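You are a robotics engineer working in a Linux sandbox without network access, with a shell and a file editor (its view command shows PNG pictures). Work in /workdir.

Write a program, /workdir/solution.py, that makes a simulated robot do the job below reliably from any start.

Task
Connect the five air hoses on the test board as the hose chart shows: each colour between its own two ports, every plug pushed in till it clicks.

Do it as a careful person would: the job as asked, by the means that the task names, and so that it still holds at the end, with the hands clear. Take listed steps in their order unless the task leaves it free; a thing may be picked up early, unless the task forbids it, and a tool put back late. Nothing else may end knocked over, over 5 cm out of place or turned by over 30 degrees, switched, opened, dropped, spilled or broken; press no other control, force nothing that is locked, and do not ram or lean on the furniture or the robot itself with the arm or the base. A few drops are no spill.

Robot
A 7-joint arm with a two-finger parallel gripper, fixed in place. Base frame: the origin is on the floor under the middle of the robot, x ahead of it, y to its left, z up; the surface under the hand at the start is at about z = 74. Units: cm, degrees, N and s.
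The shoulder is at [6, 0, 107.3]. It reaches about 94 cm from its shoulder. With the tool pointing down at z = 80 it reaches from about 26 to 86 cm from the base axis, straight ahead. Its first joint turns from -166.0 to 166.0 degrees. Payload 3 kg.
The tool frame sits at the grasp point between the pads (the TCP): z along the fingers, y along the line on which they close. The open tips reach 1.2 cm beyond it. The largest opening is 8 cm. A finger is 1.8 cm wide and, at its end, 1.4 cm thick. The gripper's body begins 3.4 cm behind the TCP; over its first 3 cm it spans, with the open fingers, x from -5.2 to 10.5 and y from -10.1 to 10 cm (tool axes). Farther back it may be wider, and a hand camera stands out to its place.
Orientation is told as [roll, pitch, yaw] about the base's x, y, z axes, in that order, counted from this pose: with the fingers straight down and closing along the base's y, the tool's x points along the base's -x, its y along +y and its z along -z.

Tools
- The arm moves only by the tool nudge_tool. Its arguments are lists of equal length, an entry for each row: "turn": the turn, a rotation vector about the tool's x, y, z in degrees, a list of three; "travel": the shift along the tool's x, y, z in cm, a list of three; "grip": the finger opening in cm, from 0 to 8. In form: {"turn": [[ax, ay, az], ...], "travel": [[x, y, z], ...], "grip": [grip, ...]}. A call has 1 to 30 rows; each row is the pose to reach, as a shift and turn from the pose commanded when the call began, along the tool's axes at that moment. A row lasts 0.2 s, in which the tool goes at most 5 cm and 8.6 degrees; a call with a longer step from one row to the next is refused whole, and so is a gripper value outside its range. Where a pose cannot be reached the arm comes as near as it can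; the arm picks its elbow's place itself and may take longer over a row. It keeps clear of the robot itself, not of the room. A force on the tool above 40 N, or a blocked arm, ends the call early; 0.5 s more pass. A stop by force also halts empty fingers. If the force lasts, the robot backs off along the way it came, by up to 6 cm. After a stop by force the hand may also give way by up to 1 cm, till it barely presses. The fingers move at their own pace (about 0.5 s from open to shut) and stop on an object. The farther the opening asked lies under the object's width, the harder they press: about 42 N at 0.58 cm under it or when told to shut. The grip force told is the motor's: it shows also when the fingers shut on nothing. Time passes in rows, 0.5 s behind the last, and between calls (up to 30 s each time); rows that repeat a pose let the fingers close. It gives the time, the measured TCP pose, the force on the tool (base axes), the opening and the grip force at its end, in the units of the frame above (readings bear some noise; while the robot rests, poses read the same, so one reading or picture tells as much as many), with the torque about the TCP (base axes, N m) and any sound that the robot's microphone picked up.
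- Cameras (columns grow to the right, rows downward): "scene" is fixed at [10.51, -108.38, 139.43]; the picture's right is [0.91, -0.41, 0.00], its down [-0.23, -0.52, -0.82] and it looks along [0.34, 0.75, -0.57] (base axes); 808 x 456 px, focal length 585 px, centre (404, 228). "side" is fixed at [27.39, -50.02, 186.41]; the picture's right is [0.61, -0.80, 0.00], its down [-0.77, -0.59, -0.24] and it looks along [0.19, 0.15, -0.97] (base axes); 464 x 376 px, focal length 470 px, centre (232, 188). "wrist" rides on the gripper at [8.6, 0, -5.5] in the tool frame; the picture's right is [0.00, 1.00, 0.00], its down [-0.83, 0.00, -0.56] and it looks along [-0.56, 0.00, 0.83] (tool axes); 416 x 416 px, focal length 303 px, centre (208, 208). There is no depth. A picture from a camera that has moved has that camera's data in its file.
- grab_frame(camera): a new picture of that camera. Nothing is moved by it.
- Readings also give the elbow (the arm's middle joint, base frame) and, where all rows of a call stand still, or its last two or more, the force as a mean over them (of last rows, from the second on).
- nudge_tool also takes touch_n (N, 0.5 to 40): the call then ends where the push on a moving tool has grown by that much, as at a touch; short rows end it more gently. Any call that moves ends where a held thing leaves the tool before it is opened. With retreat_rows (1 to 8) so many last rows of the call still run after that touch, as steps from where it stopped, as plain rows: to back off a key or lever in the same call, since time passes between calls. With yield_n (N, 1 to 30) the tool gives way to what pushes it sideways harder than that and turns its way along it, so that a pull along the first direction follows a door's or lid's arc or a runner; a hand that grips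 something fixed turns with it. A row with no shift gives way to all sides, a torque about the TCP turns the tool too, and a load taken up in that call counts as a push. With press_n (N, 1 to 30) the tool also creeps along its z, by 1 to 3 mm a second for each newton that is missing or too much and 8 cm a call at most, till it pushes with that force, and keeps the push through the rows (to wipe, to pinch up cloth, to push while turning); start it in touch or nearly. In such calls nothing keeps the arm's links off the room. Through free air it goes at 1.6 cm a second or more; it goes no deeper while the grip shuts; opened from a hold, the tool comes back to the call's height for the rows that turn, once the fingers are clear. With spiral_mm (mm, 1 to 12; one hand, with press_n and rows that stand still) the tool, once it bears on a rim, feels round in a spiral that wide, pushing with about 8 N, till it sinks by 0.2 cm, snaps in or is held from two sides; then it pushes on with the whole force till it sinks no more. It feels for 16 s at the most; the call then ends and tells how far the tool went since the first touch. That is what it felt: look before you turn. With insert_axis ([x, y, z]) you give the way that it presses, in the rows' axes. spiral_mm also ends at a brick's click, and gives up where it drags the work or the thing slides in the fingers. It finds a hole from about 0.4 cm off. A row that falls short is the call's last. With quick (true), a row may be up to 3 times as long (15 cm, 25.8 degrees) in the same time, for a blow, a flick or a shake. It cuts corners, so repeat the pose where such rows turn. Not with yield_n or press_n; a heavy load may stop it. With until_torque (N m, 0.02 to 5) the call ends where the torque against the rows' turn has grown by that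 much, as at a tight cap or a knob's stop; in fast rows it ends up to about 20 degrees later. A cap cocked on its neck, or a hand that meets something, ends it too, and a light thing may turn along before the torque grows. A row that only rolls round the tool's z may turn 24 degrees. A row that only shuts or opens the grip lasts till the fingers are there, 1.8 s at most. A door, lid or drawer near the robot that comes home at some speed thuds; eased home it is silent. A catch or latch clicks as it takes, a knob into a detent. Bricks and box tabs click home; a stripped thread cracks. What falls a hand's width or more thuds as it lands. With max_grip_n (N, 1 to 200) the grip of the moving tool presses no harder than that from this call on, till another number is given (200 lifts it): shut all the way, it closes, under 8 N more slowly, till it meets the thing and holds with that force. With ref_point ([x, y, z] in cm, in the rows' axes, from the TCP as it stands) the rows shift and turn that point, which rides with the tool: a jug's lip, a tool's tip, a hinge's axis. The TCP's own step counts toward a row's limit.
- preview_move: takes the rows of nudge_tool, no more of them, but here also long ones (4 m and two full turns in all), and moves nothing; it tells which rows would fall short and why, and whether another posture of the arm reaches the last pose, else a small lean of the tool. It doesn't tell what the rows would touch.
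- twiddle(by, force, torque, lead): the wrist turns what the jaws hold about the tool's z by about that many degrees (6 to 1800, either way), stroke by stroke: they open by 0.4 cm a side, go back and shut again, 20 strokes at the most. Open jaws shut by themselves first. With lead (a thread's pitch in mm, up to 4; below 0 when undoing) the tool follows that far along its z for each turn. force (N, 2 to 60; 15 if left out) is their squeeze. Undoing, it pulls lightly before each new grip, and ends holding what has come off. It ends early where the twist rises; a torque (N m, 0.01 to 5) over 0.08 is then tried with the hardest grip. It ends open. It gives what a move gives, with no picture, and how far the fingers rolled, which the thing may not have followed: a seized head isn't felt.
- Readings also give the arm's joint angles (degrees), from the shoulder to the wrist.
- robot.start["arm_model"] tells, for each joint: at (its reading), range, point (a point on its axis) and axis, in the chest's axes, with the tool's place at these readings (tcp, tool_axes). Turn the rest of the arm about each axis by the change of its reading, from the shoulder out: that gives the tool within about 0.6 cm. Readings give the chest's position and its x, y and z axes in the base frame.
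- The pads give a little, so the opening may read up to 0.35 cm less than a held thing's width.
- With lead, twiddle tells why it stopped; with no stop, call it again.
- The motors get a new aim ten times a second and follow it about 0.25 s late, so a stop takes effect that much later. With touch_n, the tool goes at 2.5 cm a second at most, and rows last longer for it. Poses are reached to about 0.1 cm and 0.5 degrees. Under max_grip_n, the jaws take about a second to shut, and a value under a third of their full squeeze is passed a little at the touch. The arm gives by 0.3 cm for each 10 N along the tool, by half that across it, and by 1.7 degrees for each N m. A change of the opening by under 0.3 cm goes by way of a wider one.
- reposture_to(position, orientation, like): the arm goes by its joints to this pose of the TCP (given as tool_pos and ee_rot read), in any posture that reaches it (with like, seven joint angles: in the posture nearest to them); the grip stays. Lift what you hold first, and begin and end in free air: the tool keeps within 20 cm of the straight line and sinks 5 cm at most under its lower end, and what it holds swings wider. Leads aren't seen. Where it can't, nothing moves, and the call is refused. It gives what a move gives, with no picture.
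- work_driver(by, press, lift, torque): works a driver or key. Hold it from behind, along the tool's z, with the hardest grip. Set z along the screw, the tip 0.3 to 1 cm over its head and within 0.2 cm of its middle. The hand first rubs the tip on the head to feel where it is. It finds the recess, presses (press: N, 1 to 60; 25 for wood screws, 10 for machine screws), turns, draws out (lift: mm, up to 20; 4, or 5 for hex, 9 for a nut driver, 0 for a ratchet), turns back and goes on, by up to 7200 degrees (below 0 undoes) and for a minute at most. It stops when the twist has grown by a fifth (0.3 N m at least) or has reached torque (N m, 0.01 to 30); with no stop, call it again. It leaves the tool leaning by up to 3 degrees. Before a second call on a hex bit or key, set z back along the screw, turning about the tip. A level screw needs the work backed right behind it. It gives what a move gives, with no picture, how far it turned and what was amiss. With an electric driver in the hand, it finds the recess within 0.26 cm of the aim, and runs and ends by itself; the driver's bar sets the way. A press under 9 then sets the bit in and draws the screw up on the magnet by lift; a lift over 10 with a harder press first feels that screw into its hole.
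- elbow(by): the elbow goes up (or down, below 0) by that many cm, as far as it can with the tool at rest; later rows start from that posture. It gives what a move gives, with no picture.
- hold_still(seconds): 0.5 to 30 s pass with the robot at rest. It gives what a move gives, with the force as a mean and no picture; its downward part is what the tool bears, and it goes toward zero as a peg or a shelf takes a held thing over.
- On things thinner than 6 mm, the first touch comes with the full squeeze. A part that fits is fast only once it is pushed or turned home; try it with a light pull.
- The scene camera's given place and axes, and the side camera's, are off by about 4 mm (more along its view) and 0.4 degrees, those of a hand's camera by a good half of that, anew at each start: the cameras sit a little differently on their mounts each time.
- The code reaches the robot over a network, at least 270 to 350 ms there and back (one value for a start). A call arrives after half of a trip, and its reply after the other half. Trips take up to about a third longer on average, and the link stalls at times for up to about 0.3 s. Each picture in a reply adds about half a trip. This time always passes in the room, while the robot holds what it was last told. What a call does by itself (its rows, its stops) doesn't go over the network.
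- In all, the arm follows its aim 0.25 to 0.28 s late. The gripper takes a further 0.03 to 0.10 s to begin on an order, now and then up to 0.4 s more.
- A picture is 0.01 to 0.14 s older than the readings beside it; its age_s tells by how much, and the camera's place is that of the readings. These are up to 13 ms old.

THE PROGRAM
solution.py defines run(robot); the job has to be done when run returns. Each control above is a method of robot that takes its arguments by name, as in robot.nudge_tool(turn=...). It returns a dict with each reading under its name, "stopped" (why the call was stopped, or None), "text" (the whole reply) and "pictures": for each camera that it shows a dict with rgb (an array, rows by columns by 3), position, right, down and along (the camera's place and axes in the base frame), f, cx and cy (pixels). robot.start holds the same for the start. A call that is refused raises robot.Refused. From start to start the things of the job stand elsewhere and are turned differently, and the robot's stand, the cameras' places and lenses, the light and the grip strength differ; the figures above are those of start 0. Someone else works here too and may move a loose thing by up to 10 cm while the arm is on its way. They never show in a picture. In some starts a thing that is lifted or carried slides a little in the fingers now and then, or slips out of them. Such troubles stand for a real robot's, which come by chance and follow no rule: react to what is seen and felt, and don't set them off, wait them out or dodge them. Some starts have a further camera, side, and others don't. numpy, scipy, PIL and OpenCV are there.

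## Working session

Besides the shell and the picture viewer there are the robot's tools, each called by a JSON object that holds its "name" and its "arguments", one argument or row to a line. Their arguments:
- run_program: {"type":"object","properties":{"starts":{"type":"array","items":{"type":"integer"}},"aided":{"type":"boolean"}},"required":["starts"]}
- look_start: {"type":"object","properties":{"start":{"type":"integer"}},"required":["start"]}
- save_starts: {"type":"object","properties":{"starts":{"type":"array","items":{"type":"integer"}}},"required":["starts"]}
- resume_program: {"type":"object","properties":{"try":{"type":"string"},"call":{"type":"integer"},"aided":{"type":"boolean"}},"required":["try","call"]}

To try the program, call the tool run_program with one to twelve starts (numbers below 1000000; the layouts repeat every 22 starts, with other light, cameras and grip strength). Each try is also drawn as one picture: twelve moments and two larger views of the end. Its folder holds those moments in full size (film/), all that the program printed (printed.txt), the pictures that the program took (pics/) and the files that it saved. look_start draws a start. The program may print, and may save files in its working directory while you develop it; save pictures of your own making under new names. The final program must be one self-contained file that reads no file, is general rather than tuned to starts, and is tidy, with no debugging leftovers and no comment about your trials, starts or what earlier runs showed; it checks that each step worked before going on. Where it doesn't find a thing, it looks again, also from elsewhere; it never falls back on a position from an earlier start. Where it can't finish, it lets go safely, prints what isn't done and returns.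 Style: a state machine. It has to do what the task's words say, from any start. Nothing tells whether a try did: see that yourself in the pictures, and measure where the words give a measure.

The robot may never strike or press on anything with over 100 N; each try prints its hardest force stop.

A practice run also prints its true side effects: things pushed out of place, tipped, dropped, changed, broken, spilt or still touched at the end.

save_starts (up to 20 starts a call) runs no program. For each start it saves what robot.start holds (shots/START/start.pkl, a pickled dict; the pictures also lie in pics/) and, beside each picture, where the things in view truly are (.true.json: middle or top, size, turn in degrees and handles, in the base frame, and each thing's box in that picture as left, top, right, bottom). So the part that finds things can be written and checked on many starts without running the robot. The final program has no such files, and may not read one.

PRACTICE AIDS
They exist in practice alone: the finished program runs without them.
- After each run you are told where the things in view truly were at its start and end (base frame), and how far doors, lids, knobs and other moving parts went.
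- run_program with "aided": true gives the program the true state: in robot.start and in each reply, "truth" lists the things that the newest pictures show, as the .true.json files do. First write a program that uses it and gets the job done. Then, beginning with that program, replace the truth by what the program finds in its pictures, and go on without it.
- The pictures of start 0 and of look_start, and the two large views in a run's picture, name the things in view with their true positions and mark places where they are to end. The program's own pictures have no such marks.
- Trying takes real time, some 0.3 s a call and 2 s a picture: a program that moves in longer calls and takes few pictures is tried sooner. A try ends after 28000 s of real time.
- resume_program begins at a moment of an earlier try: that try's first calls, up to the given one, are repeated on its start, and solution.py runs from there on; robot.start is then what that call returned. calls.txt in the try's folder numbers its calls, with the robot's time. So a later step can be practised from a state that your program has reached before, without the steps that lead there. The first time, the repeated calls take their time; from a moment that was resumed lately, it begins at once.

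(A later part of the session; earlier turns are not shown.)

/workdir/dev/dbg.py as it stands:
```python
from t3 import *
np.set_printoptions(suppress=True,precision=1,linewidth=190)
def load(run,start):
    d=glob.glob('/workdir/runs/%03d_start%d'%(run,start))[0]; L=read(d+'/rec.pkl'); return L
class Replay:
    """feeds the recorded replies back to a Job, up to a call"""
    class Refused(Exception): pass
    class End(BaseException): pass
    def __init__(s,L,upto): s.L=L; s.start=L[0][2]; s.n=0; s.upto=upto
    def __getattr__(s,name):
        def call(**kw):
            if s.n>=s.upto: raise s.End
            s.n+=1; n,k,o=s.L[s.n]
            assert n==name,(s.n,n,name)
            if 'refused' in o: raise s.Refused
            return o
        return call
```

```bash
cd /workdir/dev; cat p4_plugs.py; cat t33.py
```

```text
# -------------------------------------------------------- finding the plugs


def colour_maps(view, white):
    """For each pixel, how much it looks like each hose colour, and like the table."""
    red, green, blue = np.moveaxis(view.rgb / white, -1, 0).astype(np.float32)

    def over(one, other):
        return (one - other) / (one + other + 0.04)

    table = ((over(blue, red) > 0.07) & (over(blue, red) < 0.26) & (over(blue, green) > 0.01)
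             & (green > 0.22) & (green < 0.95))
    return {
        "blue": ramp(over(blue, red), 0.24, 0.42) * ramp(over(blue, green), 0.0, 0.08),
        "green": ramp(over(green, blue), 0.0, 0.16) * ramp(over(green, red), 0.06, 0.18),
        "red": ramp(over(red, green), 0.15, 0.33),
        "yellow": (ramp(over(green, blue), 0.1, 0.34) * ramp(over(green, red), 0.12, 0.04)
                   * ramp(over(red, green), 0.24, 0.16)),
        "black": np.float32(np.maximum(red, np.maximum(green, blue)) < 0.4),
        "table": cv2.morphologyEx(np.float32(table), cv2.MORPH_OPEN, np.ones((5, 5))),
    }


def box_corners(xs, ys, zs):
    return np.array([(x, y, z) for x in xs for y in ys for z in zs], float)


def finger_corners(opening):
    """The corners of the two fingers, in the tool's frame."""
    half = opening / 2
    return [np.vstack([box_corners((-0.9, 0.9), (side * half, side * (half + 1.4)), (1.2,)),
                       box_corners((-1.1, 1.1), (side * half, side * (half + 2.7)), (-3.4,))])
            for side in (1, -1)]


class Sighting:
    """A hand-camera picture, sorted by colour, with the part that the fingers leave open."""

    def __init__(self, view, white, opening):
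        self.view = view
        self.maps = colour_maps(view, white)
        self.open = np.ones(view.rgb.shape[:2], np.float32)
        for corners in finger_corners(opening):
            self.hide(replace(view, camera=CAMERA_IN_TOOL).project(corners), 9)
        x0, x1, y0, y1, height = BLOCKS[0]
        manifold = box_corners((x0, x1), (y0, y1), (PLATE[2], height))
        if (view.camera.inverse().apply(manifold)[:, 2] > 1).all():
            self.maps["yellow"] *= 1 - self.outline(view.project(manifold), 5)
        self.others = {  # for each colour, where hoses of the other colours may hide it
            colour: cv2.dilate(np.float32(np.max(
                [self.maps[other] for other in HOSE_COLOURS if other != colour], 0) > 0.4),
                np.ones((3, 3))) for colour in HOSE_COLOURS}

    def outline(self, pixels, border):
        mask = np.zeros(self.view.rgb.shape[:2], np.uint8)
        hull = cv2.convexHull(np.round(np.clip(pixels, -9999, 9999)).astype(np.int32))
        cv2.fillConvexPoly(mask, hull, 1)
        cv2.polylines(mask, [hull], True, 1, 2 * border)
        return mask

    def hide(self, pixels, border):
        self.open *= 1 - self.outline(pixels, border)

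    def at(self, image, points):
        """Smoothly interpolated values of an image at points of any shape."""
        pixels = self.view.project(points)
        return ndimage.map_coordinates(image, [pixels[..., 1], pixels[..., 0]], order=1)


@dataclass
class Plug:
    """A plug, or a piece of its hose; the yaw points toward the plug's tip."""
    colour: str
    place: np.ndarray
    yaw: float
    pitch: float
    swell: float = 0.0  # by so many pixels its colour spreads past its outline
    match: float = 0.0
    lead: float = 0.0  # for a piece of hose, how far it is from the plug
    exact: bool = False  # whether it was measured from close by

    @property
    def axis(self):
        return plug_pose(self.place, self.yaw, self.pitch).axes[:, 0]

    @property
    def lying_hose(self):
        return self.lead > 0 and self.place[2] < 1

    def is_at(self, other):
        return self.colour == other.colour and np.linalg.norm((self.place - other.place)[:2]) < 0.8

    def __str__(self):
        return "%s %s at %s" % (self.colour, "hose" if self.lead else "plug", self.place.round(1))


STENCIL_ALONG, STENCIL_ACROSS = (grid.ravel() for grid in np.meshgrid(
    np.arange(-3.6, 3.61, 0.1), np.arange(-1.1, 1.11, 0.1)))


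def stencil(plug, sighting):
    """Points across a plug as a camera sees it, and the colour that it should show there."""
    along, across = STENCIL_ALONG, abs(STENCIL_ACROSS)
    ray = plug.place - sighting.view.camera.place
    pixel = np.linalg.norm(ray) / sighting.view.focal
    soft = 0.06 + 0.9 * pixel
    lean = np.clip(unit(ray) @ plug.axis, -0.9, 0.9)
    bulge = abs(lean) / np.sqrt(1 - lean ** 2)
    points = (plug.place + np.outer(along, plug.axis)
              + np.outer(STENCIL_ACROSS, unit(np.cross(plug.axis, ray))))

    def inside(radius, start, end):
        cap = bulge * np.sqrt(np.maximum(radius ** 2 - across ** 2, 0))
        depth = np.minimum(radius - across, np.minimum(along - start, end - along) + cap)
        return ramp(depth + plug.swell * pixel, -soft, soft)

    if lean > 0:
        metal = inside(0.38, -FERRULE, -BODY_HALF)
    else:
        metal = inside(0.3, BODY_HALF, TIP)
    body = inside(BODY_RADIUS, -BODY_HALF, BODY_HALF) * (1 - metal)
    return points, np.maximum(body, inside(HOSE_RADIUS, -9.0, -FERRULE))


def stencil_weights(plug, sightings):
    """How far each stencil point counts in each sighting that shows the plug."""
    weights = []
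    for sighting in sightings:
        points = stencil(plug, sighting)[0]
        weight = (sighting.at(sighting.open, points)
                  * (1 - sighting.at(sighting.others[plug.colour], points)))
        if weight[(abs(STENCIL_ALONG) < BODY_HALF) & (abs(STENCIL_ACROSS) < 0.75)].mean() > 0.45:
            weights.append((sighting, weight * np.where(abs(STENCIL_ALONG) > 2.8, 0.7, 1.0)))
    return weights


def stencil_misses(plug, weights):
    misses = []
    for sighting, weight in weights:
        points, expected = stencil(plug, sighting)
        misses.append(weight * (sighting.at(sighting.maps[plug.colour], points) - expected))
    return np.concatenate(misses)


def rate_plug(plug, sightings):
    """1 where the pictures show just this plug, about 0 where they show none."""
    weights = stencil_weights(plug, sightings)
    if not weights:
        return 0.0
    blank = sum(((weight * stencil(plug, sighting)[1]) ** 2).sum() for sighting, weight in weights)
    return float(1 - (stencil_misses(plug, weights) ** 2).sum() / blank)


def fit_plug(plug, sightings, doubts):
    """Moves a plug to where it suits the pictures; doubts(plug) tells what else speaks against a pose."""
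    weights = stencil_weights(plug, sightings)
    if not weights:
        return replace(plug, match=0.0)

    def moved(values):
        change = values - 1
        return replace(plug, place=plug.place + change[:3], yaw=plug.yaw + 30 * change[3],
                       pitch=plug.pitch + 30 * change[4], swell=plug.swell + 5 * change[5])

    def misses(values):
        guess = moved(values)
        return np.concatenate([stencil_misses(guess, weights), doubts(guess), [guess.swell]])

    best = moved(least_squares(misses, np.ones(6), diff_step=0.01, max_nfev=15, xtol=2e-3).x)
    return replace(best, yaw=wrap(best.yaw), match=rate_plug(best, sightings))


def resting_height(plug):
    """The height of the middle of a plug that touches the table or the plate."""
    sin, cos = abs(np.sin(np.radians(plug.pitch))), np.cos(np.radians(plug.pitch))
    on_plate = abs(plug.place[0]) < PLATE[0] and abs(plug.place[1]) < PLATE[1]
    return on_plate * PLATE[2] + max(LYING_HEIGHT * cos + BODY_HALF * sin,
                                     0.3 * cos + TIP * sin)


def resting_doubts(plug):
    gap = plug.place[2] - resting_height(plug)
    return np.array([1.5 * np.arctan(gap / 0.3) + 5 * min(gap, 0),
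                     np.arctan(plug.pitch / 10) + min(plug.pitch, 0) / 5])


def settled(plug):
    """A measured plug, laid flat if it nearly lies flat."""
    flat = resting_height(replace(plug, pitch=0))
    if plug.place[2] < flat + 0.15 and plug.pitch < 7:
        return replace(plug, pitch=0.0, place=at_height(plug.place, flat))
    return replace(plug, place=at_height(plug.place, max(plug.place[2], resting_height(plug))))


def standing_plug(step, sightings):
    """The upright plug over a step's port that best suits the sightings."""
    top = PORTS[step.port]

    def doubts(plug):
        return np.append(30 * (plug.place - top)[:2], plug.pitch - 90)

    return fit_plug(Plug(step.colour, top + UP * SEATED_HEIGHT, 0, 90), sightings, doubts)


def plug_in_fingers(view, shade):
    """How much farther ahead a held plug sits than assumed, and how much nearer its tail is.

    The view is told in the plug's assumed frame.  What it does not show is given as None.
    """
    marks, eye = np.arange(-3.8, 2.8, 0.02), view.camera.place
    profile = view.sample(shade, level_grid(marks, np.arange(-0.12, 0.13, 0.04), 0)).mean(0)
    coloured = ndimage.binary_closing(profile > 0.5, iterations=8)
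    ends = marks[1:][coloured[:-1] & ~coloured[1:]]
    shares = {along: coloured[abs(marks - along) < BODY_HALF].mean()
              for along in ends - BODY_HALF if abs(along) < 1.0}
    along = max(shares, key=shares.get, default=None)
    if along is None or shares[along] < 0.6:
        return None, None
    hose = ends[abs(along - FERRULE - ends) < 0.4]
    if not len(hose) or hose[-1] > eye[0] - 1.2:
        return along, None
    return along, eye[2] * (1 - (along - FERRULE - eye[0]) / (hose[-1] - eye[0])) - 0.37


def blobs(sighting, colour):
    """The middles of patches of a colour that are as wide as a plug's body."""
    view = sighting.view
    pixels_per_cm = view.focal / (view.camera.place[2] - LYING_HEIGHT)
    mask, bridged = (cv2.morphologyEx(np.uint8(sighting.maps[colour] > 0.4), cv2.MORPH_CLOSE,
                                      np.ones((size, size))) for size in (2, int(pixels_per_cm) + 4))
    mask |= bridged & np.uint8(sighting.others[colour])
    depth = cv2.distanceTransform(mask, cv2.DIST_L2, cv2.DIST_MASK_PRECISE)
    room = cv2.distanceTransform(np.pad(sighting.open, 1).astype(np.uint8), cv2.DIST_L2, 3)
    labels, count = ndimage.label(depth > 0.3 + 0.36 * pixels_per_cm)
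    for label in range(1, count + 1):
        pixels = np.argwhere(labels == label)[:, ::-1].astype(float)
        column, row = pixels.mean(0).astype(int)
        if 0.3 < len(pixels) / pixels_per_cm ** 2 < 5 and room[row, column] > pixels_per_cm:
            yield pixels.mean(0)


def plug_along_ray(sighting, pixel, colour, sightings):
    """The loose plug that best explains a patch of colour in one of the sightings."""
    def on_ray(height, yaw, pitch):
        return Plug(colour, sighting.view.on_level(pixel, height), yaw, pitch)

    fits = []
    for _ in range(2):
        yaw = max(range(0, 360, 12), key=lambda yaw: rate_plug(on_ray(0.8, yaw, 0), [sighting]))
        for turn in (0, 180):
            guesses = [on_ray(height, yaw + turn, pitch) for height, pitch in (
                (0.65, 0), (1.1, 20), (1.7, 30), (2.4, 50), (3.2, 10), (4.5, 0), (6.0, 10))]
            guess = max(guesses, key=lambda plug: rate_plug(plug, sightings) - plug.place[2] / 50)
            fits.append(fit_plug(guess, sightings, resting_doubts))
        best = max(fits, key=lambda plug: plug.match)
        if not 0.3 < best.match < 0.9:
            break
        pixel = sighting.view.project(best.place)
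    return best


def find_plugs(sightings, colour, wanted=lambda place: True):
    """The loose plugs of a colour that the sightings show, best match first."""
    fits = []
    for sighting in sightings:
        eye = sighting.view.camera.place
        for pixel in blobs(sighting, colour):
            ray = unit(sighting.view.ray(pixel))
            known = any(np.linalg.norm(np.cross(plug.place - eye, ray)) < 0.7 and plug.match > 0.88
                        for plug in fits)
            if ray[2] < -0.4 and not known and wanted(sighting.view.on_level(pixel, LYING_HEIGHT)):
                fits.append(plug_along_ray(sighting, pixel, colour, sightings))
    found = []
    for plug in sorted(fits, key=lambda plug: -plug.match):
        if plug.match > 0.6 and wanted(plug.place) and all(
                np.linalg.norm(plug.place - other.place) > 1.1 for other in found):
            found.append(plug)
    return found


def nearest_plug(rough, sightings, least_match):
    """The plug that close sightings show nearest to where one was seen from afar, or None."""
    plugs = find_plugs(sightings, rough.colour,
                       lambda place: np.linalg.norm((place - rough.place)[:2]) < 8)
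    plug = min((plug for plug in plugs if plug.match > least_match),
               key=lambda plug: np.linalg.norm(plug.place - rough.place), default=None)
    if plug and len(sightings) == 1:  # a single picture makes a plug seem to stand more steeply
        plug = replace(plug, place=plug.place - 0.2 * UP, pitch=max(plug.pitch - 5, 0))
    return plug and settled(plug)


def follow_hose(step, sightings):
    """The pieces of a hose that rises from a step's partner port and that are well seen in the air."""
    shades = [cv2.GaussianBlur(sighting.maps[step.colour], (0, 0), 1.0) * sighting.open
              + 0.4 * (1 - sighting.open) for sighting in sightings]

    def shown(points):
        return np.array([sighting.view.sample(shade, points, 0.4)
                         for sighting, shade in zip(sightings, shades)])

    bends = [angle * heading(yaw) for angle in (6, 13, 24) for yaw in range(0, 360, 45)] + [0 * UP]
    turns = Rotation.from_rotvec(bends, degrees=True).as_matrix()
    paths = (PORTS[step.partner] + UP * (SEATED_HEIGHT + FERRULE))[None, None]
    frames, costs = np.eye(3)[None], np.zeros(1)
    for _ in range(int(HOSE_LENGTH)):  # the best few hundred curves, grown by 1 cm at a time
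        frames = frames[:, None] @ turns
        ends = paths[:, -1:] + frames[..., 2]
        costs = (costs[:, None] + np.square(bends).sum(1) / 2500 - shown(ends).mean(0)).ravel()
        order, ends = np.argsort(costs), ends.reshape(-1, 3)
        best = order[np.sort(np.unique(np.rint(5 * ends[order]), axis=0, return_index=True)[1])[:600]]
        paths = np.concatenate([paths[best // len(turns)], ends[best, None]], 1)
        frames, costs = frames.reshape(-1, 3, 3)[best], costs[best]
    path, pieces = paths[0], []
    sure = np.sort(shown(path[None])[:, 0], 0)[-2] > 0.5
    for k in range(14, len(path) - 1, 2):
        axis = unit(path[k + 1] - path[k - 1])
        if sure[k - 1:k + 2].all() and sure[3:k].mean() > 0.7 and path[k, 2] > 1.5:
            pieces.append(Plug(step.colour, path[k], bearing(axis), -np.degrees(np.arcsin(axis[2])),
                               lead=HOSE_LENGTH + FERRULE - k, exact=True))
    return pieces


import dbg,snap,re,glob,sys
from main import *
for d in sorted(sum([glob.glob('/workdir/runs/%03d_start*'%int(r)) for r in sys.argv[1:]],[])):
    run,s=map(int,re.findall(r'(\d+)_start(\d+)',d)[0]); L=dbg.load(run,s)
    c0=[int(m[1]) for m in re.finditer(r'\[(\d+)\] == check_board',open(d+'/log.txt').read())][-1]
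    J=snap.load(run,s,c0); a=J.arm; B=a.board.inverse(); S=[]
    for n,kw,o in L[c0+1:]:
        if n=='grab_frame' and kw['camera']=='wrist':
            v=View.of(o['pictures']['wrist']); S.append(Sighting(replace(v,camera=B@v.camera@a.mount),J.white,8.0))
    out=[]
    for st in STEPS:
        if st.port in J.seated:
            top=PORTS[st.port]
            f=lambda k,SS:fit_plug(Plug(st.colour,top+UP*SEATED_HEIGHT,0,90),SS,lambda p:np.append(k*(p.place-top)[:2],p.pitch-90))
            p,q=f(30,S),f(3,S); out.append('%s %.2f/%.2f(%.2f)'%(st.port.replace('PUSHER ','').replace('PUSH ','P').replace('LIFT ','L'),p.place[2]-top[2],q.place[2]-top[2],q.match))
    print(s,len(S),[x.view.camera.place.round().tolist() for x in S],'\n  ',' '.join(out))
```

```bash
cd /workdir/dev; cat p5_room.py; cat scen.py; cat sol_wrap.py; cat wrap.py; cat build.sh
```

```text
# ------------------------------------------------- what the hand must not hit

ARM_RADIUS = 6.2


def box_points(xs, ys, zs, spacing=1.0):
    """Points all over the faces of a box."""
    marks = [np.linspace(low, high, int(np.ceil((high - low) / spacing)) + 1)
             for low, high in (xs, ys, zs)]
    points = box_corners(*marks)
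    return points[((points == points.min(0)) | (points == points.max(0))).any(1)]


def hand_points():
    """Points on the hand and the wrist, without the fingers, in the tool's frame."""
    camera = Pose(np.array([9.5, 0.0, -6.8]), CAMERA_IN_TOOL.axes)
    barrel = [radius * heading(angle) + UP * z for angle in range(0, 360, 20)
              for radius, z in ((4.5, -10.5), (4.5, -13), (5, -16), (5.5, -20), (5.5, -26))]
    return np.vstack([
        box_points((-2.1, 2.1), (-10.1, 10.1), (-9.0, -3.4), 1.1),
        box_points((-3.2, 3.2), (-5.0, 5.0), (-10.0, -5.5), 1.3),
        box_points((-5.2, -2.1), (-2.5, 2.5), (-9.0, -4.6), 1.3),
        box_points((3.2, 8.5), (-0.6, 0.6), (-10.5, -7.5), 1.2),
        camera.apply(box_points(*[(-1.2, 1.2)] * 3, 0.8)),
        box_points((-2.5, 2.5), (-8.8, 8.8), (-13.5, -11.0), 2.5), barrel])


def finger_points(opening):
    """Points on the fingers, in the tool's frame."""
    points = box_points((-0.9, 0.9), (0.0, 1.4), (-3.4, 1.2), 0.6)
    points[:, 1] = opening / 2 + points[:, 1] * (1 + ramp(points[:, 2], -0.9, -3.4))
    return np.vstack([points, points * [1, -1, 1]])


class Room:
    """Maps of the table top: how high things stand, and where hoses lie."""

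    CELL = 0.25
    XS, YS = np.arange(-32, 64, CELL), np.arange(-68, 68, CELL)
    GROUND = level_grid(XS, YS, 0.2)
    HAND = hand_points()

    def __init__(self):
        x, y = self.GROUND[..., 0], self.GROUND[..., 1]
        self.board = PLATE[2] * self.within(-PLATE[0], PLATE[0], -PLATE[1], PLATE[1], 0.15)
        for *sides, height in BLOCKS:
            self.board = np.maximum(self.board, height * self.within(*sides, 0.5))
        for top in PORTS.values():
            self.board = np.maximum(self.board, top[2] * self.around(top, PORT_RADIUS + 0.1))
        for top in BUTTONS:
            self.board = np.maximum(self.board, (top[2] + 0.3) * self.around(top, 1.2))
        self.beyond = (x > 22) | (abs(y) > 58)
        self.bare = np.zeros(x.shape, bool)  # where the table has been seen
        self.covered = np.zeros(x.shape, bool)  # where only something else has
        self.tall = np.zeros(x.shape, bool)
        self.ceiling = np.full(x.shape, CHART_HEIGHT)  # of the tall things
        self.supply = np.zeros(x.shape, bool)  # the black supply hose
        self.hoses = {colour: np.zeros(x.shape, bool) for colour in HOSE_COLOURS}
        self.set_standing([])

    def within(self, x0, x1, y0, y1, border=0.0):
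        return np.outer((self.YS >= y0 - border) & (self.YS <= y1 + border),
                        (self.XS >= x0 - border) & (self.XS <= x1 + border))

    def around(self, place, radius):
        return np.hypot(self.XS - place[0], self.YS[:, None] - place[1]) <= radius

    def widened(self, cells, border):
        return cv2.distanceTransform(np.uint8(~cells), cv2.DIST_L2, 5) * self.CELL <= border

    def at(self, grid, points):
        cells = np.rint((np.asarray(points)[..., :2] - [self.XS[0], self.YS[0]]) / self.CELL)
        cells = np.clip(cells.astype(int), 0, [len(self.XS) - 1, len(self.YS) - 1])
        return grid[cells[..., 1], cells[..., 0]]

    def set_standing(self, ports):
        """Takes in which ports hold a plug, and works out the heights that go with that."""
        self.standing = list(ports)
        self.hanging = {step.colour for step in STEPS  # the hoses with just one end plugged in
                        if step.port in ports and step.partner not in ports}
        self.heights = np.maximum(self.board, self.ceiling * self.widened(self.tall, 1.0))
        self.heights = np.maximum(self.heights, 0.9 * self.widened(self.supply, 0.3))
        hoses, loops = np.zeros((2,) + self.board.shape)
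        for step in STEPS:
            if step.port in ports:
                top, other = PORTS[step.port], PORTS[step.partner]
                ferrule = top[2] + SEATED_HEIGHT + FERRULE + 0.3
                self.heights = np.maximum(self.heights, ferrule * self.around(top, 1.3))
                hoses = np.maximum(hoses, STUB_HEIGHT * self.around(top, 2.0))
                loops = np.maximum(loops, LOOP_HEIGHT * self.around(top, 12.0))
                if step.partner in ports:
                    arch = self.around(0.7 * top + 0.3 * other, 3.5)
                    hoses = np.maximum(hoses, (STUB_HEIGHT + 2) * arch)
        self.arm_floor = self.ball_floor(np.maximum(self.heights, hoses), ARM_RADIUS)
        self.travel_heights = np.maximum(self.ball_floor(self.heights, 4.0), loops + 3)

    def ball_floor(self, heights, radius):
        """How low the middle of a ball can sink at each place."""
        cells = round(1 / self.CELL)
        coarse = ndimage.maximum_filter(heights, cells)[cells // 2::cells, cells // 2::cells]
        squares = (np.mgrid[-8:9, -8:9] ** 2).sum(0)
        ball = np.sqrt(np.maximum(radius ** 2 - squares, 0))
        return np.kron(ndimage.grey_dilation(coarse, footprint=ball > 0, structure=ball),
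                       np.ones((cells, cells)))

    def bulky(self, cells):
        """The cells that belong to patches wider than hoses."""
        return self.widened(~self.widened(~cells, 1.6), 2.4) & cells

    def take_in(self, sightings):
        """Marks the chart and other tall things: there, no sighting shows the table."""
        bare, covered = np.zeros_like(self.bare), np.zeros_like(self.bare)
        for sighting in sightings:
            seen = sighting.view.sample(sighting.open, self.GROUND) > 0.9
            table = sighting.view.sample(sighting.maps["table"], self.GROUND) > 0.5
            bare |= seen & table
            covered |= self.bulky(seen & ~table)
        self.bare = bare | (self.bare & ~covered)
        self.covered = (self.covered | covered) & ~self.bare
        self.supply |= ~self.bare & self.within(-6, 22, 22, 56) & np.logical_or.reduce(
            [sighting.view.sample(sighting.maps["black"] * sighting.open, self.GROUND) > 0.5
             for sighting in sightings])
        self.tall = (self.bulky(~self.bare) & self.beyond
                     | self.bulky(self.covered) & ~self.within(-32, 22, -48, 48)
                     & self.within(-12, 64, -68, 68))
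        labels, count = ndimage.label(self.bulky(self.covered & self.within(22, 64, -48, 48)))
        if count:
            self.mark_chart(labels == np.bincount(labels[labels > 0]).argmax())
        self.set_standing(self.standing)

    def mark_chart(self, cells):
        """Marks the chart, whose face leans back from the long edge that is nearest the board."""
        hull = cv2.convexHull(np.argwhere(cells)[:, ::-1].astype(np.int32))
        chart = cv2.fillConvexPoly(np.zeros(cells.shape, np.uint8), hull, 1) > 0
        self.tall |= chart
        edge = self.GROUND[cells & self.widened(~cells, 0.3)]

        def edge_length(yaw):
            depths = edge @ heading(yaw)
            return (depths < depths.min() + 0.8).sum() * self.CELL

        yaw = max(range(-35, 36), key=edge_length)
        depth = self.GROUND @ heading(yaw) - (edge @ heading(yaw)).min()
        sloped = self.widened(chart, 2.0) & (edge_length(yaw) > 25)
        self.ceiling = np.where(sloped, np.clip(CHART_SLOPE * (depth + 1), 0, CHART_HEIGHT),
                                CHART_HEIGHT)

    def blank_out(self, sighting):
        """Hides the seated plugs in a sighting, and the tall things: the chart shows hoses too."""
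        view, (height, width) = sighting.view, sighting.open.shape
        pixels = level_grid(np.arange(width) - view.middle[0], np.arange(height) - view.middle[1],
                            view.focal)
        rays = pixels / view.focal @ view.camera.axes.T
        ground = view.camera.place + rays * view.camera.place[2] / np.maximum(-rays[..., 2:], 0.05)
        sighting.open *= self.at(self.widened(~self.tall, 1.0), ground)
        for port in self.standing:
            plug = PORTS[port] + box_corners((-0.7, 0.7), (-0.7, 0.7), (0.0, 2.6))
            if (view.camera.inverse().apply(plug)[:, 2] > 1).all():
                sighting.hide(view.project(plug), 2)

    def note_hoses(self, sightings):
        """Marks where hoses lie, as far as the sightings show the table top."""
        for colour in HOSE_COLOURS:
            shown, seen = np.zeros((2,) + self.bare.shape)
            for sighting in sightings:
                visible = sighting.view.sample(sighting.open, self.GROUND) > 0.9
                shown += visible & (sighting.view.sample(sighting.maps[colour], self.GROUND) > 0.3)
                seen += visible
            self.hoses[colour] = np.where(seen > 0, shown > 0.55 * seen, self.hoses[colour])

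    def hose_near(self, guess):
        """The piece of hose that lies about as guessed, or None."""
        points = self.GROUND[self.hoses[guess.colour] & self.around(guess.place, 1.9)]
        if len(points) < 10:
            return None
        middle = points.mean(0)
        _, spread, axes = np.linalg.svd((points - middle) / np.sqrt(len(points)), False)
        along = axes[0] * np.sign(axes[0] @ guess.axis)
        if spread[0] < 0.6 or spread[1] > 0.3 or along @ guess.axis < 0.75:
            return None
        place = middle + along * ((guess.place - middle) @ along)
        return replace(guess, place=at_height(place, HOSE_RADIUS), yaw=bearing(along), pitch=0.0)

    def trace(self, plug):
        """The pieces of hose that lie on the table behind a plug."""
        pieces, last = [], plug
        for lead in np.arange(4.0, HOSE_LENGTH + 1, 1.5):
            gap = lead - last.lead
            guess = replace(last, place=last.place - gap * heading(last.yaw), pitch=0.0, lead=lead)
            piece = self.hose_near(guess) if gap < 7.5 else None
            if piece:
                pieces.append(piece)
                last = piece
        return pieces

    def clearance(self, path, opening, heights=None):
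        """The least height of the hand and of its fingers over anything, along a path."""
        heights = self.heights if heights is None else heights
        gaps = []
        for points, spare in ((self.HAND, 0.4), (finger_points(opening), 0.0)):
            points = np.array([pose.apply(points) for pose in path])
            gaps.append((points[..., 2] - self.at(heights, points)).min() - spare)
        return min(gaps)

    def clutter(self, plug, others):
        """Heights of the loose plugs, and of the hoses, around a plug or a piece of hose."""
        offset = self.GROUND - plug.place
        own = ((abs(offset @ heading(plug.yaw + 90)) < 1.15)
               & (abs(offset @ heading(plug.yaw)) < 4.5))
        hoses = 2 * HOSE_RADIUS * self.supply
        for colour, cells in self.hoses.items():
            hangs = colour != plug.colour and colour in self.hanging
            hoses = np.maximum(hoses, (3.0 if hangs else 2 * HOSE_RADIUS)
                               * (cells & ~own if colour == plug.colour else cells))
        plugs = np.zeros(own.shape, bool)
        for other in others:
            if np.linalg.norm(other.place - plug.place) > 1.1:
                for along in (-0.7, 0.0, 0.7):
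                    plugs |= self.around(other.place + along * other.axis, 0.85)
        return 1.3 * plugs, hoses

    def arm_clearance(self, bulges):
        """The least height of the arm over anything, from the balls that cover it."""
        return (bulges[..., 2] - self.at(self.arm_floor, bulges)).min(-1)


"""practice scenarios that put a plugged-in hose's loose end in awkward places"""
import os,main,wrap
from main import Setback,replace
def go(robot,SC):
    sc=SC[int(os.getcwd().split('start')[-1])]; S=main.STEPS; by={s.port:s for s in S}
    if sc=='edge':
        S[:]=[replace(by['LIFT UP'],leans=(45,30,60,20),trails=(-135,-130,-140,-125)),by['LIFT A']]
    if sc=='supply':
        S[:]=[replace(by['AIR 1'],trails=(88,84,92,80)),by['PUSH P']]
    if sc in('edge','supply'): main.Planner.can_go_on=lambda *a:True
    if sc=='drop':
        push,done=main.Job.push,set()
        def dropping(self):
            if self.planner.tethered(self.step) and self.step not in done:
                done.add(self.step); self.arm.set_opening(2.6); self.held=None
                raise Setback('practice drop')
            return push(self)
        dropping.__name__='push'; main.Job.push=dropping
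    wrap.go(robot)
import sys; sys.path.insert(0,'/workdir/dev')
import wrap
def run(robot):
    wrap.go(robot)
"""dev wrapper: records calls, writes log.txt, compares with the truth when aided"""
import sys,time,traceback,numpy as np
import main,rec,snap
def go(robot,setup=None,scene=True):
    R=rec.Rec(robot); f=open('log.txt','w')
    rec.print=lambda *a:(print(*a,file=f),f.flush())
    job=main.Job(R); sf=open('snap.pkl','wb')
    def log(*w,truth=None,scene=False):
        w=list(w)
        if w[0]=='==': snap.dump(job,R.n,w[1],sf)
        if truth and 'truth' in getattr(R,'last',{}):
            kind,pose,col=truth; B=job.arm.board.inverse()
            T=[B.apply(t['centre']) for t in R.last['truth'] if t['name']==col+' hose plug']
            if T:
                c=min(T,key=lambda c:np.linalg.norm(c-pose.place)); w+=['| truth in its frame',(pose.inverse().apply(c)-[.1,0,0]).round(2)]
        if scene and SC: job.arm.look('scene')
        print('[%d]'%R.n,*w,file=f); f.flush()
    SC=scene; main.log=log
    if setup: setup(job)
    try: job.run()
    except Exception: traceback.print_exc(file=f); f.flush(); print(traceback.format_exc()[-600:])
cd /workdir/dev && cat p[1-9]_*.py > main.py
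```

```bash
cd /workdir/dev; export OMP_NUM_THREADS=1; cat lg.py | head -40; python lg.py 29 20 -s | cut -c1-200 | tail -70
```

```text
"""lg.py run start [first last] [-a]: compact log"""
import sys,re,glob
a=[x for x in sys.argv[1:] if x[0]!='-']; f=glob.glob('/workdir/runs/%03d_start%s/log.txt'%(int(a[0]),a[1]))[0]
lo,hi=(int(a[2]),int(a[3])) if len(a)>2 else (0,1e9); n=0; prev=None
for l in open(f):
    l=l.rstrip(); g=re.match(r'\s*\[(\d+)',l); n=int(g[1]) if g else n
    l=re.sub(r"'stops so far[^']*',? ?|'the tool went[^']*',? ?|np.float64|plug at | \(the readings.*|truth in its frame ","",l); l=re.sub(r'(\.\d\d)\d+',r'\1',l); l=re.sub(r' +',' ',l)
    l=re.sub(r"'hardest press[^']*',? ?","",l)
    if not lo<=n<=hi or l.endswith('[]') and 'plan' not in l or l==prev: continue
    if '-a' not in sys.argv and re.search(r'swing|== | out$|loose|^ \[ ?-?\d+\. |it sank|heard: snap|down 0.[01]|width 1.[234]',l): continue
    if '-s' in sys.argv and not re.search('SETBACK|REFUSED|heard|lean|stopped|Traceback|Error|check|calib|plan',l): continue
    prev=l; print(l[:190])
[26] calibration 8 47 [-0.59 -0.49 -0.04] [ 0.27 -0.1 -0.25]
[35] plan ['yellow [15.8 4.2 0.6]', 'yellow [13.3 38.8 0.6]'] ('yellow [13.3 38.8 0.6]', (-9.3), (1.66)) []
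[67] plan ['green [21.9 8.5 0.6]', 'green [23.4 43. 0.6]'] ('green [23.4 43. 0.6]', (-9.5), (1.66)) []
[90] SETBACK the arm stopped short: out of reach
[104] plan ['blue [18.3 11.6 0.6]', 'blue [18.2 46.2 0.6]'] ('blue [18.3 11.6 0.6]', (-10.5), (1.66)) []
[132] plan ['blue [15.5 27. 0.8]'] ('blue [15.5 27. 0.8]', (0.2), (8.33)) []
[145] SETBACK practice drop
 [147 nudge_tool t=327.2] ['heard: thud']
[163] plan ['blue [ 8.8 31.8 1.1]'] ('blue [ 8.8 31.8 1.1]', (-6.1), (0.0)) []
[190] plan ['green [ -8.5 -36.7 0.9]'] ('green [ -8.5 -36.7 0.9]', (-11.6), (0.0)) []
[203] SETBACK practice drop
 [205 nudge_tool t=432.5] ['heard: thud']
[221] plan ['green [14.1 -4.5 1. ]'] ('green [14.1 -4.5 1. ]', (-4.0), (0.0)) ['green [ -6.7 -34.7 0.6]']
[243] plan ['green [-13.1 -33.6 1.1]'] ('green [-13.1 -33.6 1.1]', (-11.7), (0.0)) []
[272] plan ['red [22.6 -1.5 0.6]', 'red [ 22.6 -36.1 0.6]'] ('red [ 22.6 -36.1 0.6]', (0.4), (1.66)) []
[305] plan ['blue [13.9 -7.8 0.6]', 'blue [ 5.5 -41.4 0.6]'] ('blue hose at [ 7.1 -34.6 0.2]', (-4.6), (8.33)) ['blue [12. 40. 0.6]']
 [312 nudge_tool t=662.1] ["stopped in row 8: the force on the tool changed by as much as was asked; the commanded pose now lies on the row's line, as far along as the tool got"]
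[313] SETBACK the fingers met something on their way to the blue hose at [ 7. -34.6 0.2]
[325] plan ['blue [13.9 -7.8 0.6]', 'blue [ 5.5 -41.3 0.8]'] ('blue hose at [ 7.4 -31.5 0.2]', (-3.2), (9.33)) ['blue [12. 40. 0.6]']
[354] plan ['blue [12.1 5.9 0.6]', 'blue [16.5 39.7 0.6]'] ('blue [16.5 39.7 0.6]', (-6.5), (1.66)) []
[382] plan ['blue [17.1 42.1 0.6]'] ('blue [17.1 42.1 0.6]', (-0.1), (8.33)) []
[395] SETBACK practice drop
 [397 nudge_tool t=872.1] ['heard: pop']
[404] check [('PUSHER IN', (0.93), 0.92), ('LIFT UP', (1.1), 0.86), ('LIFT P', (1.08), 0.75), ('AIR 2', (1.19), 0.76), ('LIFT A', (1.17), 0.84), ('PUSHER OUT', (1.14), 0.87), ('AIR 1', (-918
 [408 nudge_tool t=892.8] ['heard: thud']
[410] check [('AIR 1', (-698.23), 0.0)]
[419] plan ['blue [13.6 29. 1.3]'] ('blue [13.6 29. 1.3]', (-12.7), (0.0)) []
[448] plan ['blue [ 5.9 33.3 0.9]'] ('blue [ 5.9 33.3 0.9]', (0.4), (0.0)) []
[475] plan ['red [ 11.8 -34.7 1. ]'] ('red [ 11.8 -34.7 1. ]', (-9.3), (1.66)) []
[487] SETBACK practice drop
 [489 nudge_tool t=1069.4] ['heard: thud']
[505] plan ['red [ 24.4 -15.7 1.2]'] None []
[528] plan [] None []
[559] plan ['red [ 6.1 -34.4 0.6]'] ('red [ 6.1 -34.4 0.6]', (21.6), (28.33)) []
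[573] plan ['yellow [ 2.8 -43.1 0.6]'] ('yellow [ 2.8 -43.1 0.6]', (-10.8), (0.0)) ['yellow [ 21.4 -35.2 0.6]']
[592] plan ['red [ 6.1 -34.4 0.9]'] ('red [ 6.1 -34.4 0.9]', (-9.7), (0.0)) []
[617] plan ['yellow [ -3.8 -39.8 0.6]'] ('yellow [ -3.8 -39.8 0.6]', (-2.7), (1.66)) []
[630] SETBACK practice drop
 [634 nudge_tool t=1334.4] ['heard: thud']
[648] plan ['yellow [15.1 0.1 0.6]'] ('yellow [15.1 0.1 0.6]', (0.1), (8.33)) ['yellow [ 2.8 -41.1 0.6]']
[655] SETBACK the yellow [15.1 0.1 0.6] is no longer there
[664] plan ['yellow [16.4 1.3 1. ]'] ('yellow [16.4 1.3 1. ]', (9.7), (13.0)) ['yellow [ 2.8 -41.1 0.6]']
[685] plan ['yellow [ 8.9 -35.7 0.8]'] ('yellow [ 8.9 -35.7 0.8]', (-11.5), (0.0)) []
[691] SETBACK the yellow [ 8.9 -35.7 0.8] is no longer there
[700] plan ['yellow [ 10.5 -37.7 0.6]'] ('yellow [ 10.5 -37.7 0.6]', (-2.2), (1.66)) []
[730] check [('PUSHER IN', (1.75), 0.6), ('LIFT UP', (1.07), 0.88), ('LIFT P', (1.09), 0.77), ('AIR 2', (1.21), 0.78), ('LIFT A', (1.21), 0.84), ('PUSHER OUT', (1.15), 0.81), ('AIR 1', (0.76
[736] check [('PUSHER IN', (1.63), 0.86)]
```

```bash
cd /workdir/dev; cat p3_board.py | sed -n 1,125p; cat dry.py; cat pic.py; cat dbg.py; cat snap.py
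```

```text
# -------------------------------------------------------- finding the board


def level_grid(xs, ys, height):
    """Points of a level plane; rows go with y and columns with x."""
    x, y = np.meshgrid(xs, ys)
    return np.stack([x, y, np.full(x.shape, float(height))], -1)


def ramp(value, zero, one):
    return np.clip((value - zero) / (one - zero), 0.0, 1.0)


def sight_board(view):
    """The board's rough pose in the view's frame, and a score: a white plate, gold at one end."""
    reach = np.arange(-95.0, 96.0)
    image = cv2.GaussianBlur(view.rgb, (0, 0), 1.2)
    low, high = (view.sample(image, level_grid(reach, reach, TABLE_Z + rise)).astype(np.float32)
                 for rise in (0.6, 3.2))
    grey = low.mean(2)
    table = ramp((low[..., 2] - low[..., 0]) / (grey + 10), 0.05, 0.2) * (grey > 30) * (grey < 190)
    plate = (ramp(grey, 120, 170) * (1 - table) - table).astype(np.float32)
    gold = (ramp((high[..., 0] - high[..., 2]) / (high.mean(2) + 10), 0.4, 0.7)
            * (high[..., 1] > 0.55 * high[..., 0])).astype(np.float32)
    around = level_grid(np.arange(-32, 33), np.arange(-32, 33), 0)
    best, board = -np.inf, None
    for yaw in range(0, 360, 3):
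        x, y, _ = np.moveaxis(around @ spin(2, yaw), -1, 0)
        edge = np.maximum(abs(x) - PLATE[0], abs(y) - PLATE[1])
        inside, outside, manifold = (
            (part / part.sum()).astype(np.float32) for part in
            ((edge < 0) & (edge > -2.5), (edge > 0) & (edge < 2.5),
             (abs(x + 0.5) < 7) & (abs(y - 18.5) < 1.6)))
        score = cv2.filter2D(plate, -1, (inside - outside) / 2) + cv2.filter2D(gold, -1, manifold)
        row, column = np.unravel_index(score.argmax(), score.shape)
        if score[row, column] > best:
            best = score[row, column]
            board = Pose(np.array([reach[column], reach[row], TABLE_Z]), spin(2, yaw))
    return board, best


def port_likeness(view, top, reach, cell):
    """How much each spot around top looks like a port: a dark disc in a pale ring."""
    rim = int(0.6 / cell)
    offsets = np.arange(-int(reach / cell) - rim, int(reach / cell) + rim + 1) * cell
    grey = cv2.cvtColor(view.rgb, cv2.COLOR_RGB2GRAY).astype(np.float32)
    patch = view.sample(grey, level_grid(offsets, offsets, 0) + top, outside=128)
    radius = np.hypot(*np.mgrid[-rim:rim + 1, -rim:rim + 1]) * cell
    disc, ring = ramp(radius, 0.38, 0.28), ramp(abs(radius - 0.52), 0.12, 0.06)
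    disc, ring = (np.float32(part / part.sum()) for part in (disc, ring))
    contrast = cv2.filter2D(patch, -1, ring - disc)
    spread = np.sqrt(np.maximum(
        cv2.filter2D(patch ** 2, -1, ring) - cv2.filter2D(patch, -1, ring) ** 2, 0))
    return ramp(contrast - spread, 0, 255)[rim:-rim, rim:-rim], offsets[rim:-rim]


def place_board(views):
    """The board's pose in the views' frame, to a few mm, from its pattern of ports."""
    cell, maps = 0.1, []
    for top in PORTS.values():
        found = [port_likeness(view, top, 8.0, cell)[0] for view in views]
        maps.append(sum(cv2.dilate(np.minimum(one, 0.3), np.ones((5, 5))) for one in found))
    best, board, half, middle = -1.0, None, 50, len(maps[0]) // 2
    for yaw in np.arange(-8, 8.1, 0.5):
        score = 0
        for top, likeness in zip(PORTS.values(), maps):
            x, y = middle + np.round((spin(2, yaw) @ top - top)[:2] / cell).astype(int)
            score = score + likeness[y - half:y + half + 1, x - half:x + half + 1]
        score = cv2.GaussianBlur(score, (0, 0), 1.5)
        if score.max() > best:
            best = score.max()
            y, x = (np.array(np.unravel_index(score.argmax(), score.shape)) - half) * cell
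            board = Pose(np.array([x, y, 0.0]), spin(2, yaw))
    return board


def calibrate(views):
    """Fits the board's pose and the hand camera's seat on its mount to the ports seen.

    Returns both as corrections, with the number of sightings that agree with them.
    """
    rough = place_board(views)

    def unpack(values):
        board = rough @ Pose(values[:3], spin(2, values[3]))
        return board, Pose(np.zeros(3), np.eye(3)).stepped(values[4:7], values[7:])

    def corrected(values):
        board, mount = unpack(values)
        return [replace(view, camera=board.inverse() @ view.camera @ mount) for view in views]

    def misses(values):
        now = corrected(values)
        pixels = [now[k].project(top) - pixel for k, top, pixel in sightings]
        return np.concatenate(pixels + [values[2:3] * 10, values[4:7], values[7:]])

    values, sightings = np.zeros(10), []
    for reach in (0.7, 0.4, 0.25):
        sightings = []
        for k, view in enumerate(corrected(values)):
            for top in PORTS.values():
                likeness, offsets = port_likeness(view, top, reach, 0.02)
                y, x = np.unravel_index(likeness.argmax(), likeness.shape)
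                if likeness[y, x] > 0.12 and 0 < min(x, y) and max(x, y) < len(offsets) - 1:
                    sightings.append((k, top, view.project(top + [offsets[x], offsets[y], 0])))
        if len(sightings) < 8:
            return (*unpack(values), 0)
        values = least_squares(misses, values, loss="cauchy", f_scale=0.5).x
    errors = np.linalg.norm(misses(values)[:2 * len(sightings)].reshape(-1, 2), axis=1)
    return (*unpack(values), int((errors < 0.8).sum()))


def plate_white(views):
    """The colour in which the camera shows the white plate."""
    spots = level_grid([-1.8, -1.2, 8.0, 9.0], np.arange(-20, 15, 1.0), PLATE[2])
    colours = np.vstack([view.sample(view.rgb, spots).reshape(-1, 3) for view in views])
    colours = colours[(colours.min(1) > 110) & (colours.max(1) < 252)]
    colours = colours[colours[:, 2] < 1.25 * colours[:, 0]]
    return np.median(colours, 0) if len(colours) else np.full(3, 200.0)


"""dry run: solution.py has to get as far as its first robot call"""
import os,pickle,runpy
os.makedirs('/tmp/x_start%s'%os.sys.argv[1],exist_ok=True); os.chdir('/tmp/x_start%s'%os.sys.argv[1])
class R:
    start=pickle.load(open('/workdir/shots/0/start.pkl','rb'))
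    class Refused(Exception): pass
    def __getattr__(s,n): print('first call',n); os._exit(0)
runpy.run_path('/workdir/solution.py')['run'](R())
"""pic.py run start call.. : montage of the pictures of these calls (scene ones cropped round the board)"""
import sys,dbg,snap
from main import *
from mont import mont
def pics(run,start,calls,cols=4,scale=1.0,at=(3,0,5),half=110):
    L=dbg.load(run,start); B=snap.load(run,start,calls[0]).arm.board; ims=[]
    for c in calls:
        while not L[c][2].get('pictures'): c+=1
        (k,p),=list(L[c][2]['pictures'].items())[:1]; v=View.of(p); im=v.rgb[...,::-1]
        if k=='scene':
            q=np.clip(v.project(B.apply(at)).astype(int),half,[808-half,456-half]); im=cv2.resize(im[q[1]-half:q[1]+half,q[0]-half:q[0]+half],(416,416),interpolation=cv2.INTER_CUBIC)
        ims.append(im)
    mont(ims,'../v/a.png',cols,scale,[str(c) for c in calls])
if __name__=='__main__':
    a=list(map(int,sys.argv[1:])); pics(a[0],a[1],a[2:])
from t3 import *
np.set_printoptions(suppress=True,precision=1,linewidth=190)
def load(run,start):
    d=glob.glob('/workdir/runs/%03d_start%d'%(run,start))[0]; L=read(d+'/rec.pkl'); return L
class Replay:
    """feeds the recorded replies back to a Job, up to a call"""
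    class Refused(Exception): pass
    class End(BaseException): pass
    def __init__(s,L,upto): s.L=L; s.start=L[0][2]; s.n=0; s.upto=upto
    def __getattr__(s,name):
        def call(**kw):
            if s.n>=s.upto: raise s.End
            s.n+=1; n,k,o=s.L[s.n]
            assert n==name,(s.n,n,name)
            if 'refused' in o: raise s.Refused
            return o
        return call
"""snapshots of a Job at each state; load(run,start,call) gives the Job as it was at the last state begun at or before that call"""
import pickle,zlib,glob,copy,numpy as np
MAPS=('bare','covered','tall','supply','hoses','ceiling','standing')
def dump(job,n,name,f):
    a=job.arm; slim=lambda r:{k:v for k,v in r.items() if k!='pictures'}
    d=dict(job={k:v for k,v in vars(job).items() if k not in('arm','room','planner')},room={k:getattr(job.room,k) for k in MAPS},loose=job.planner.loose,
      arm=dict(reply=slim(a.reply),board=a.board,mount=a.mount,opening=a.opening,aim=a.aim,pops=a.pops),start=slim(a.robot.start))
    pickle.dump((n,name,zlib.compress(pickle.dumps(d),1)),f); f.flush()
class Fake:
    def __init__(s,start): s.start=start
def load(run,start,call,state=None):
    import main
    f=open(glob.glob('/workdir/runs/%03d_start%d/snap.pkl'%(run,start))[0],'rb'); best=None
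    while True:
        try: n,name,z=pickle.load(f)
        except EOFError: break
        if n<=call and (state is None or name==state): best=n,name,z
    d=pickle.loads(zlib.decompress(best[2])); J=main.Job(Fake(d['start'])); vars(J).update(d['job']); vars(J.arm).update(d['arm']); vars(J.room).update(d['room'])
    if J.step: J.step=next(s for s in main.STEPS if s.port==J.step.port)
    J.room.set_standing(J.room.standing); J.planner.loose=d['loose']; J.at=best[:2]; return J
```

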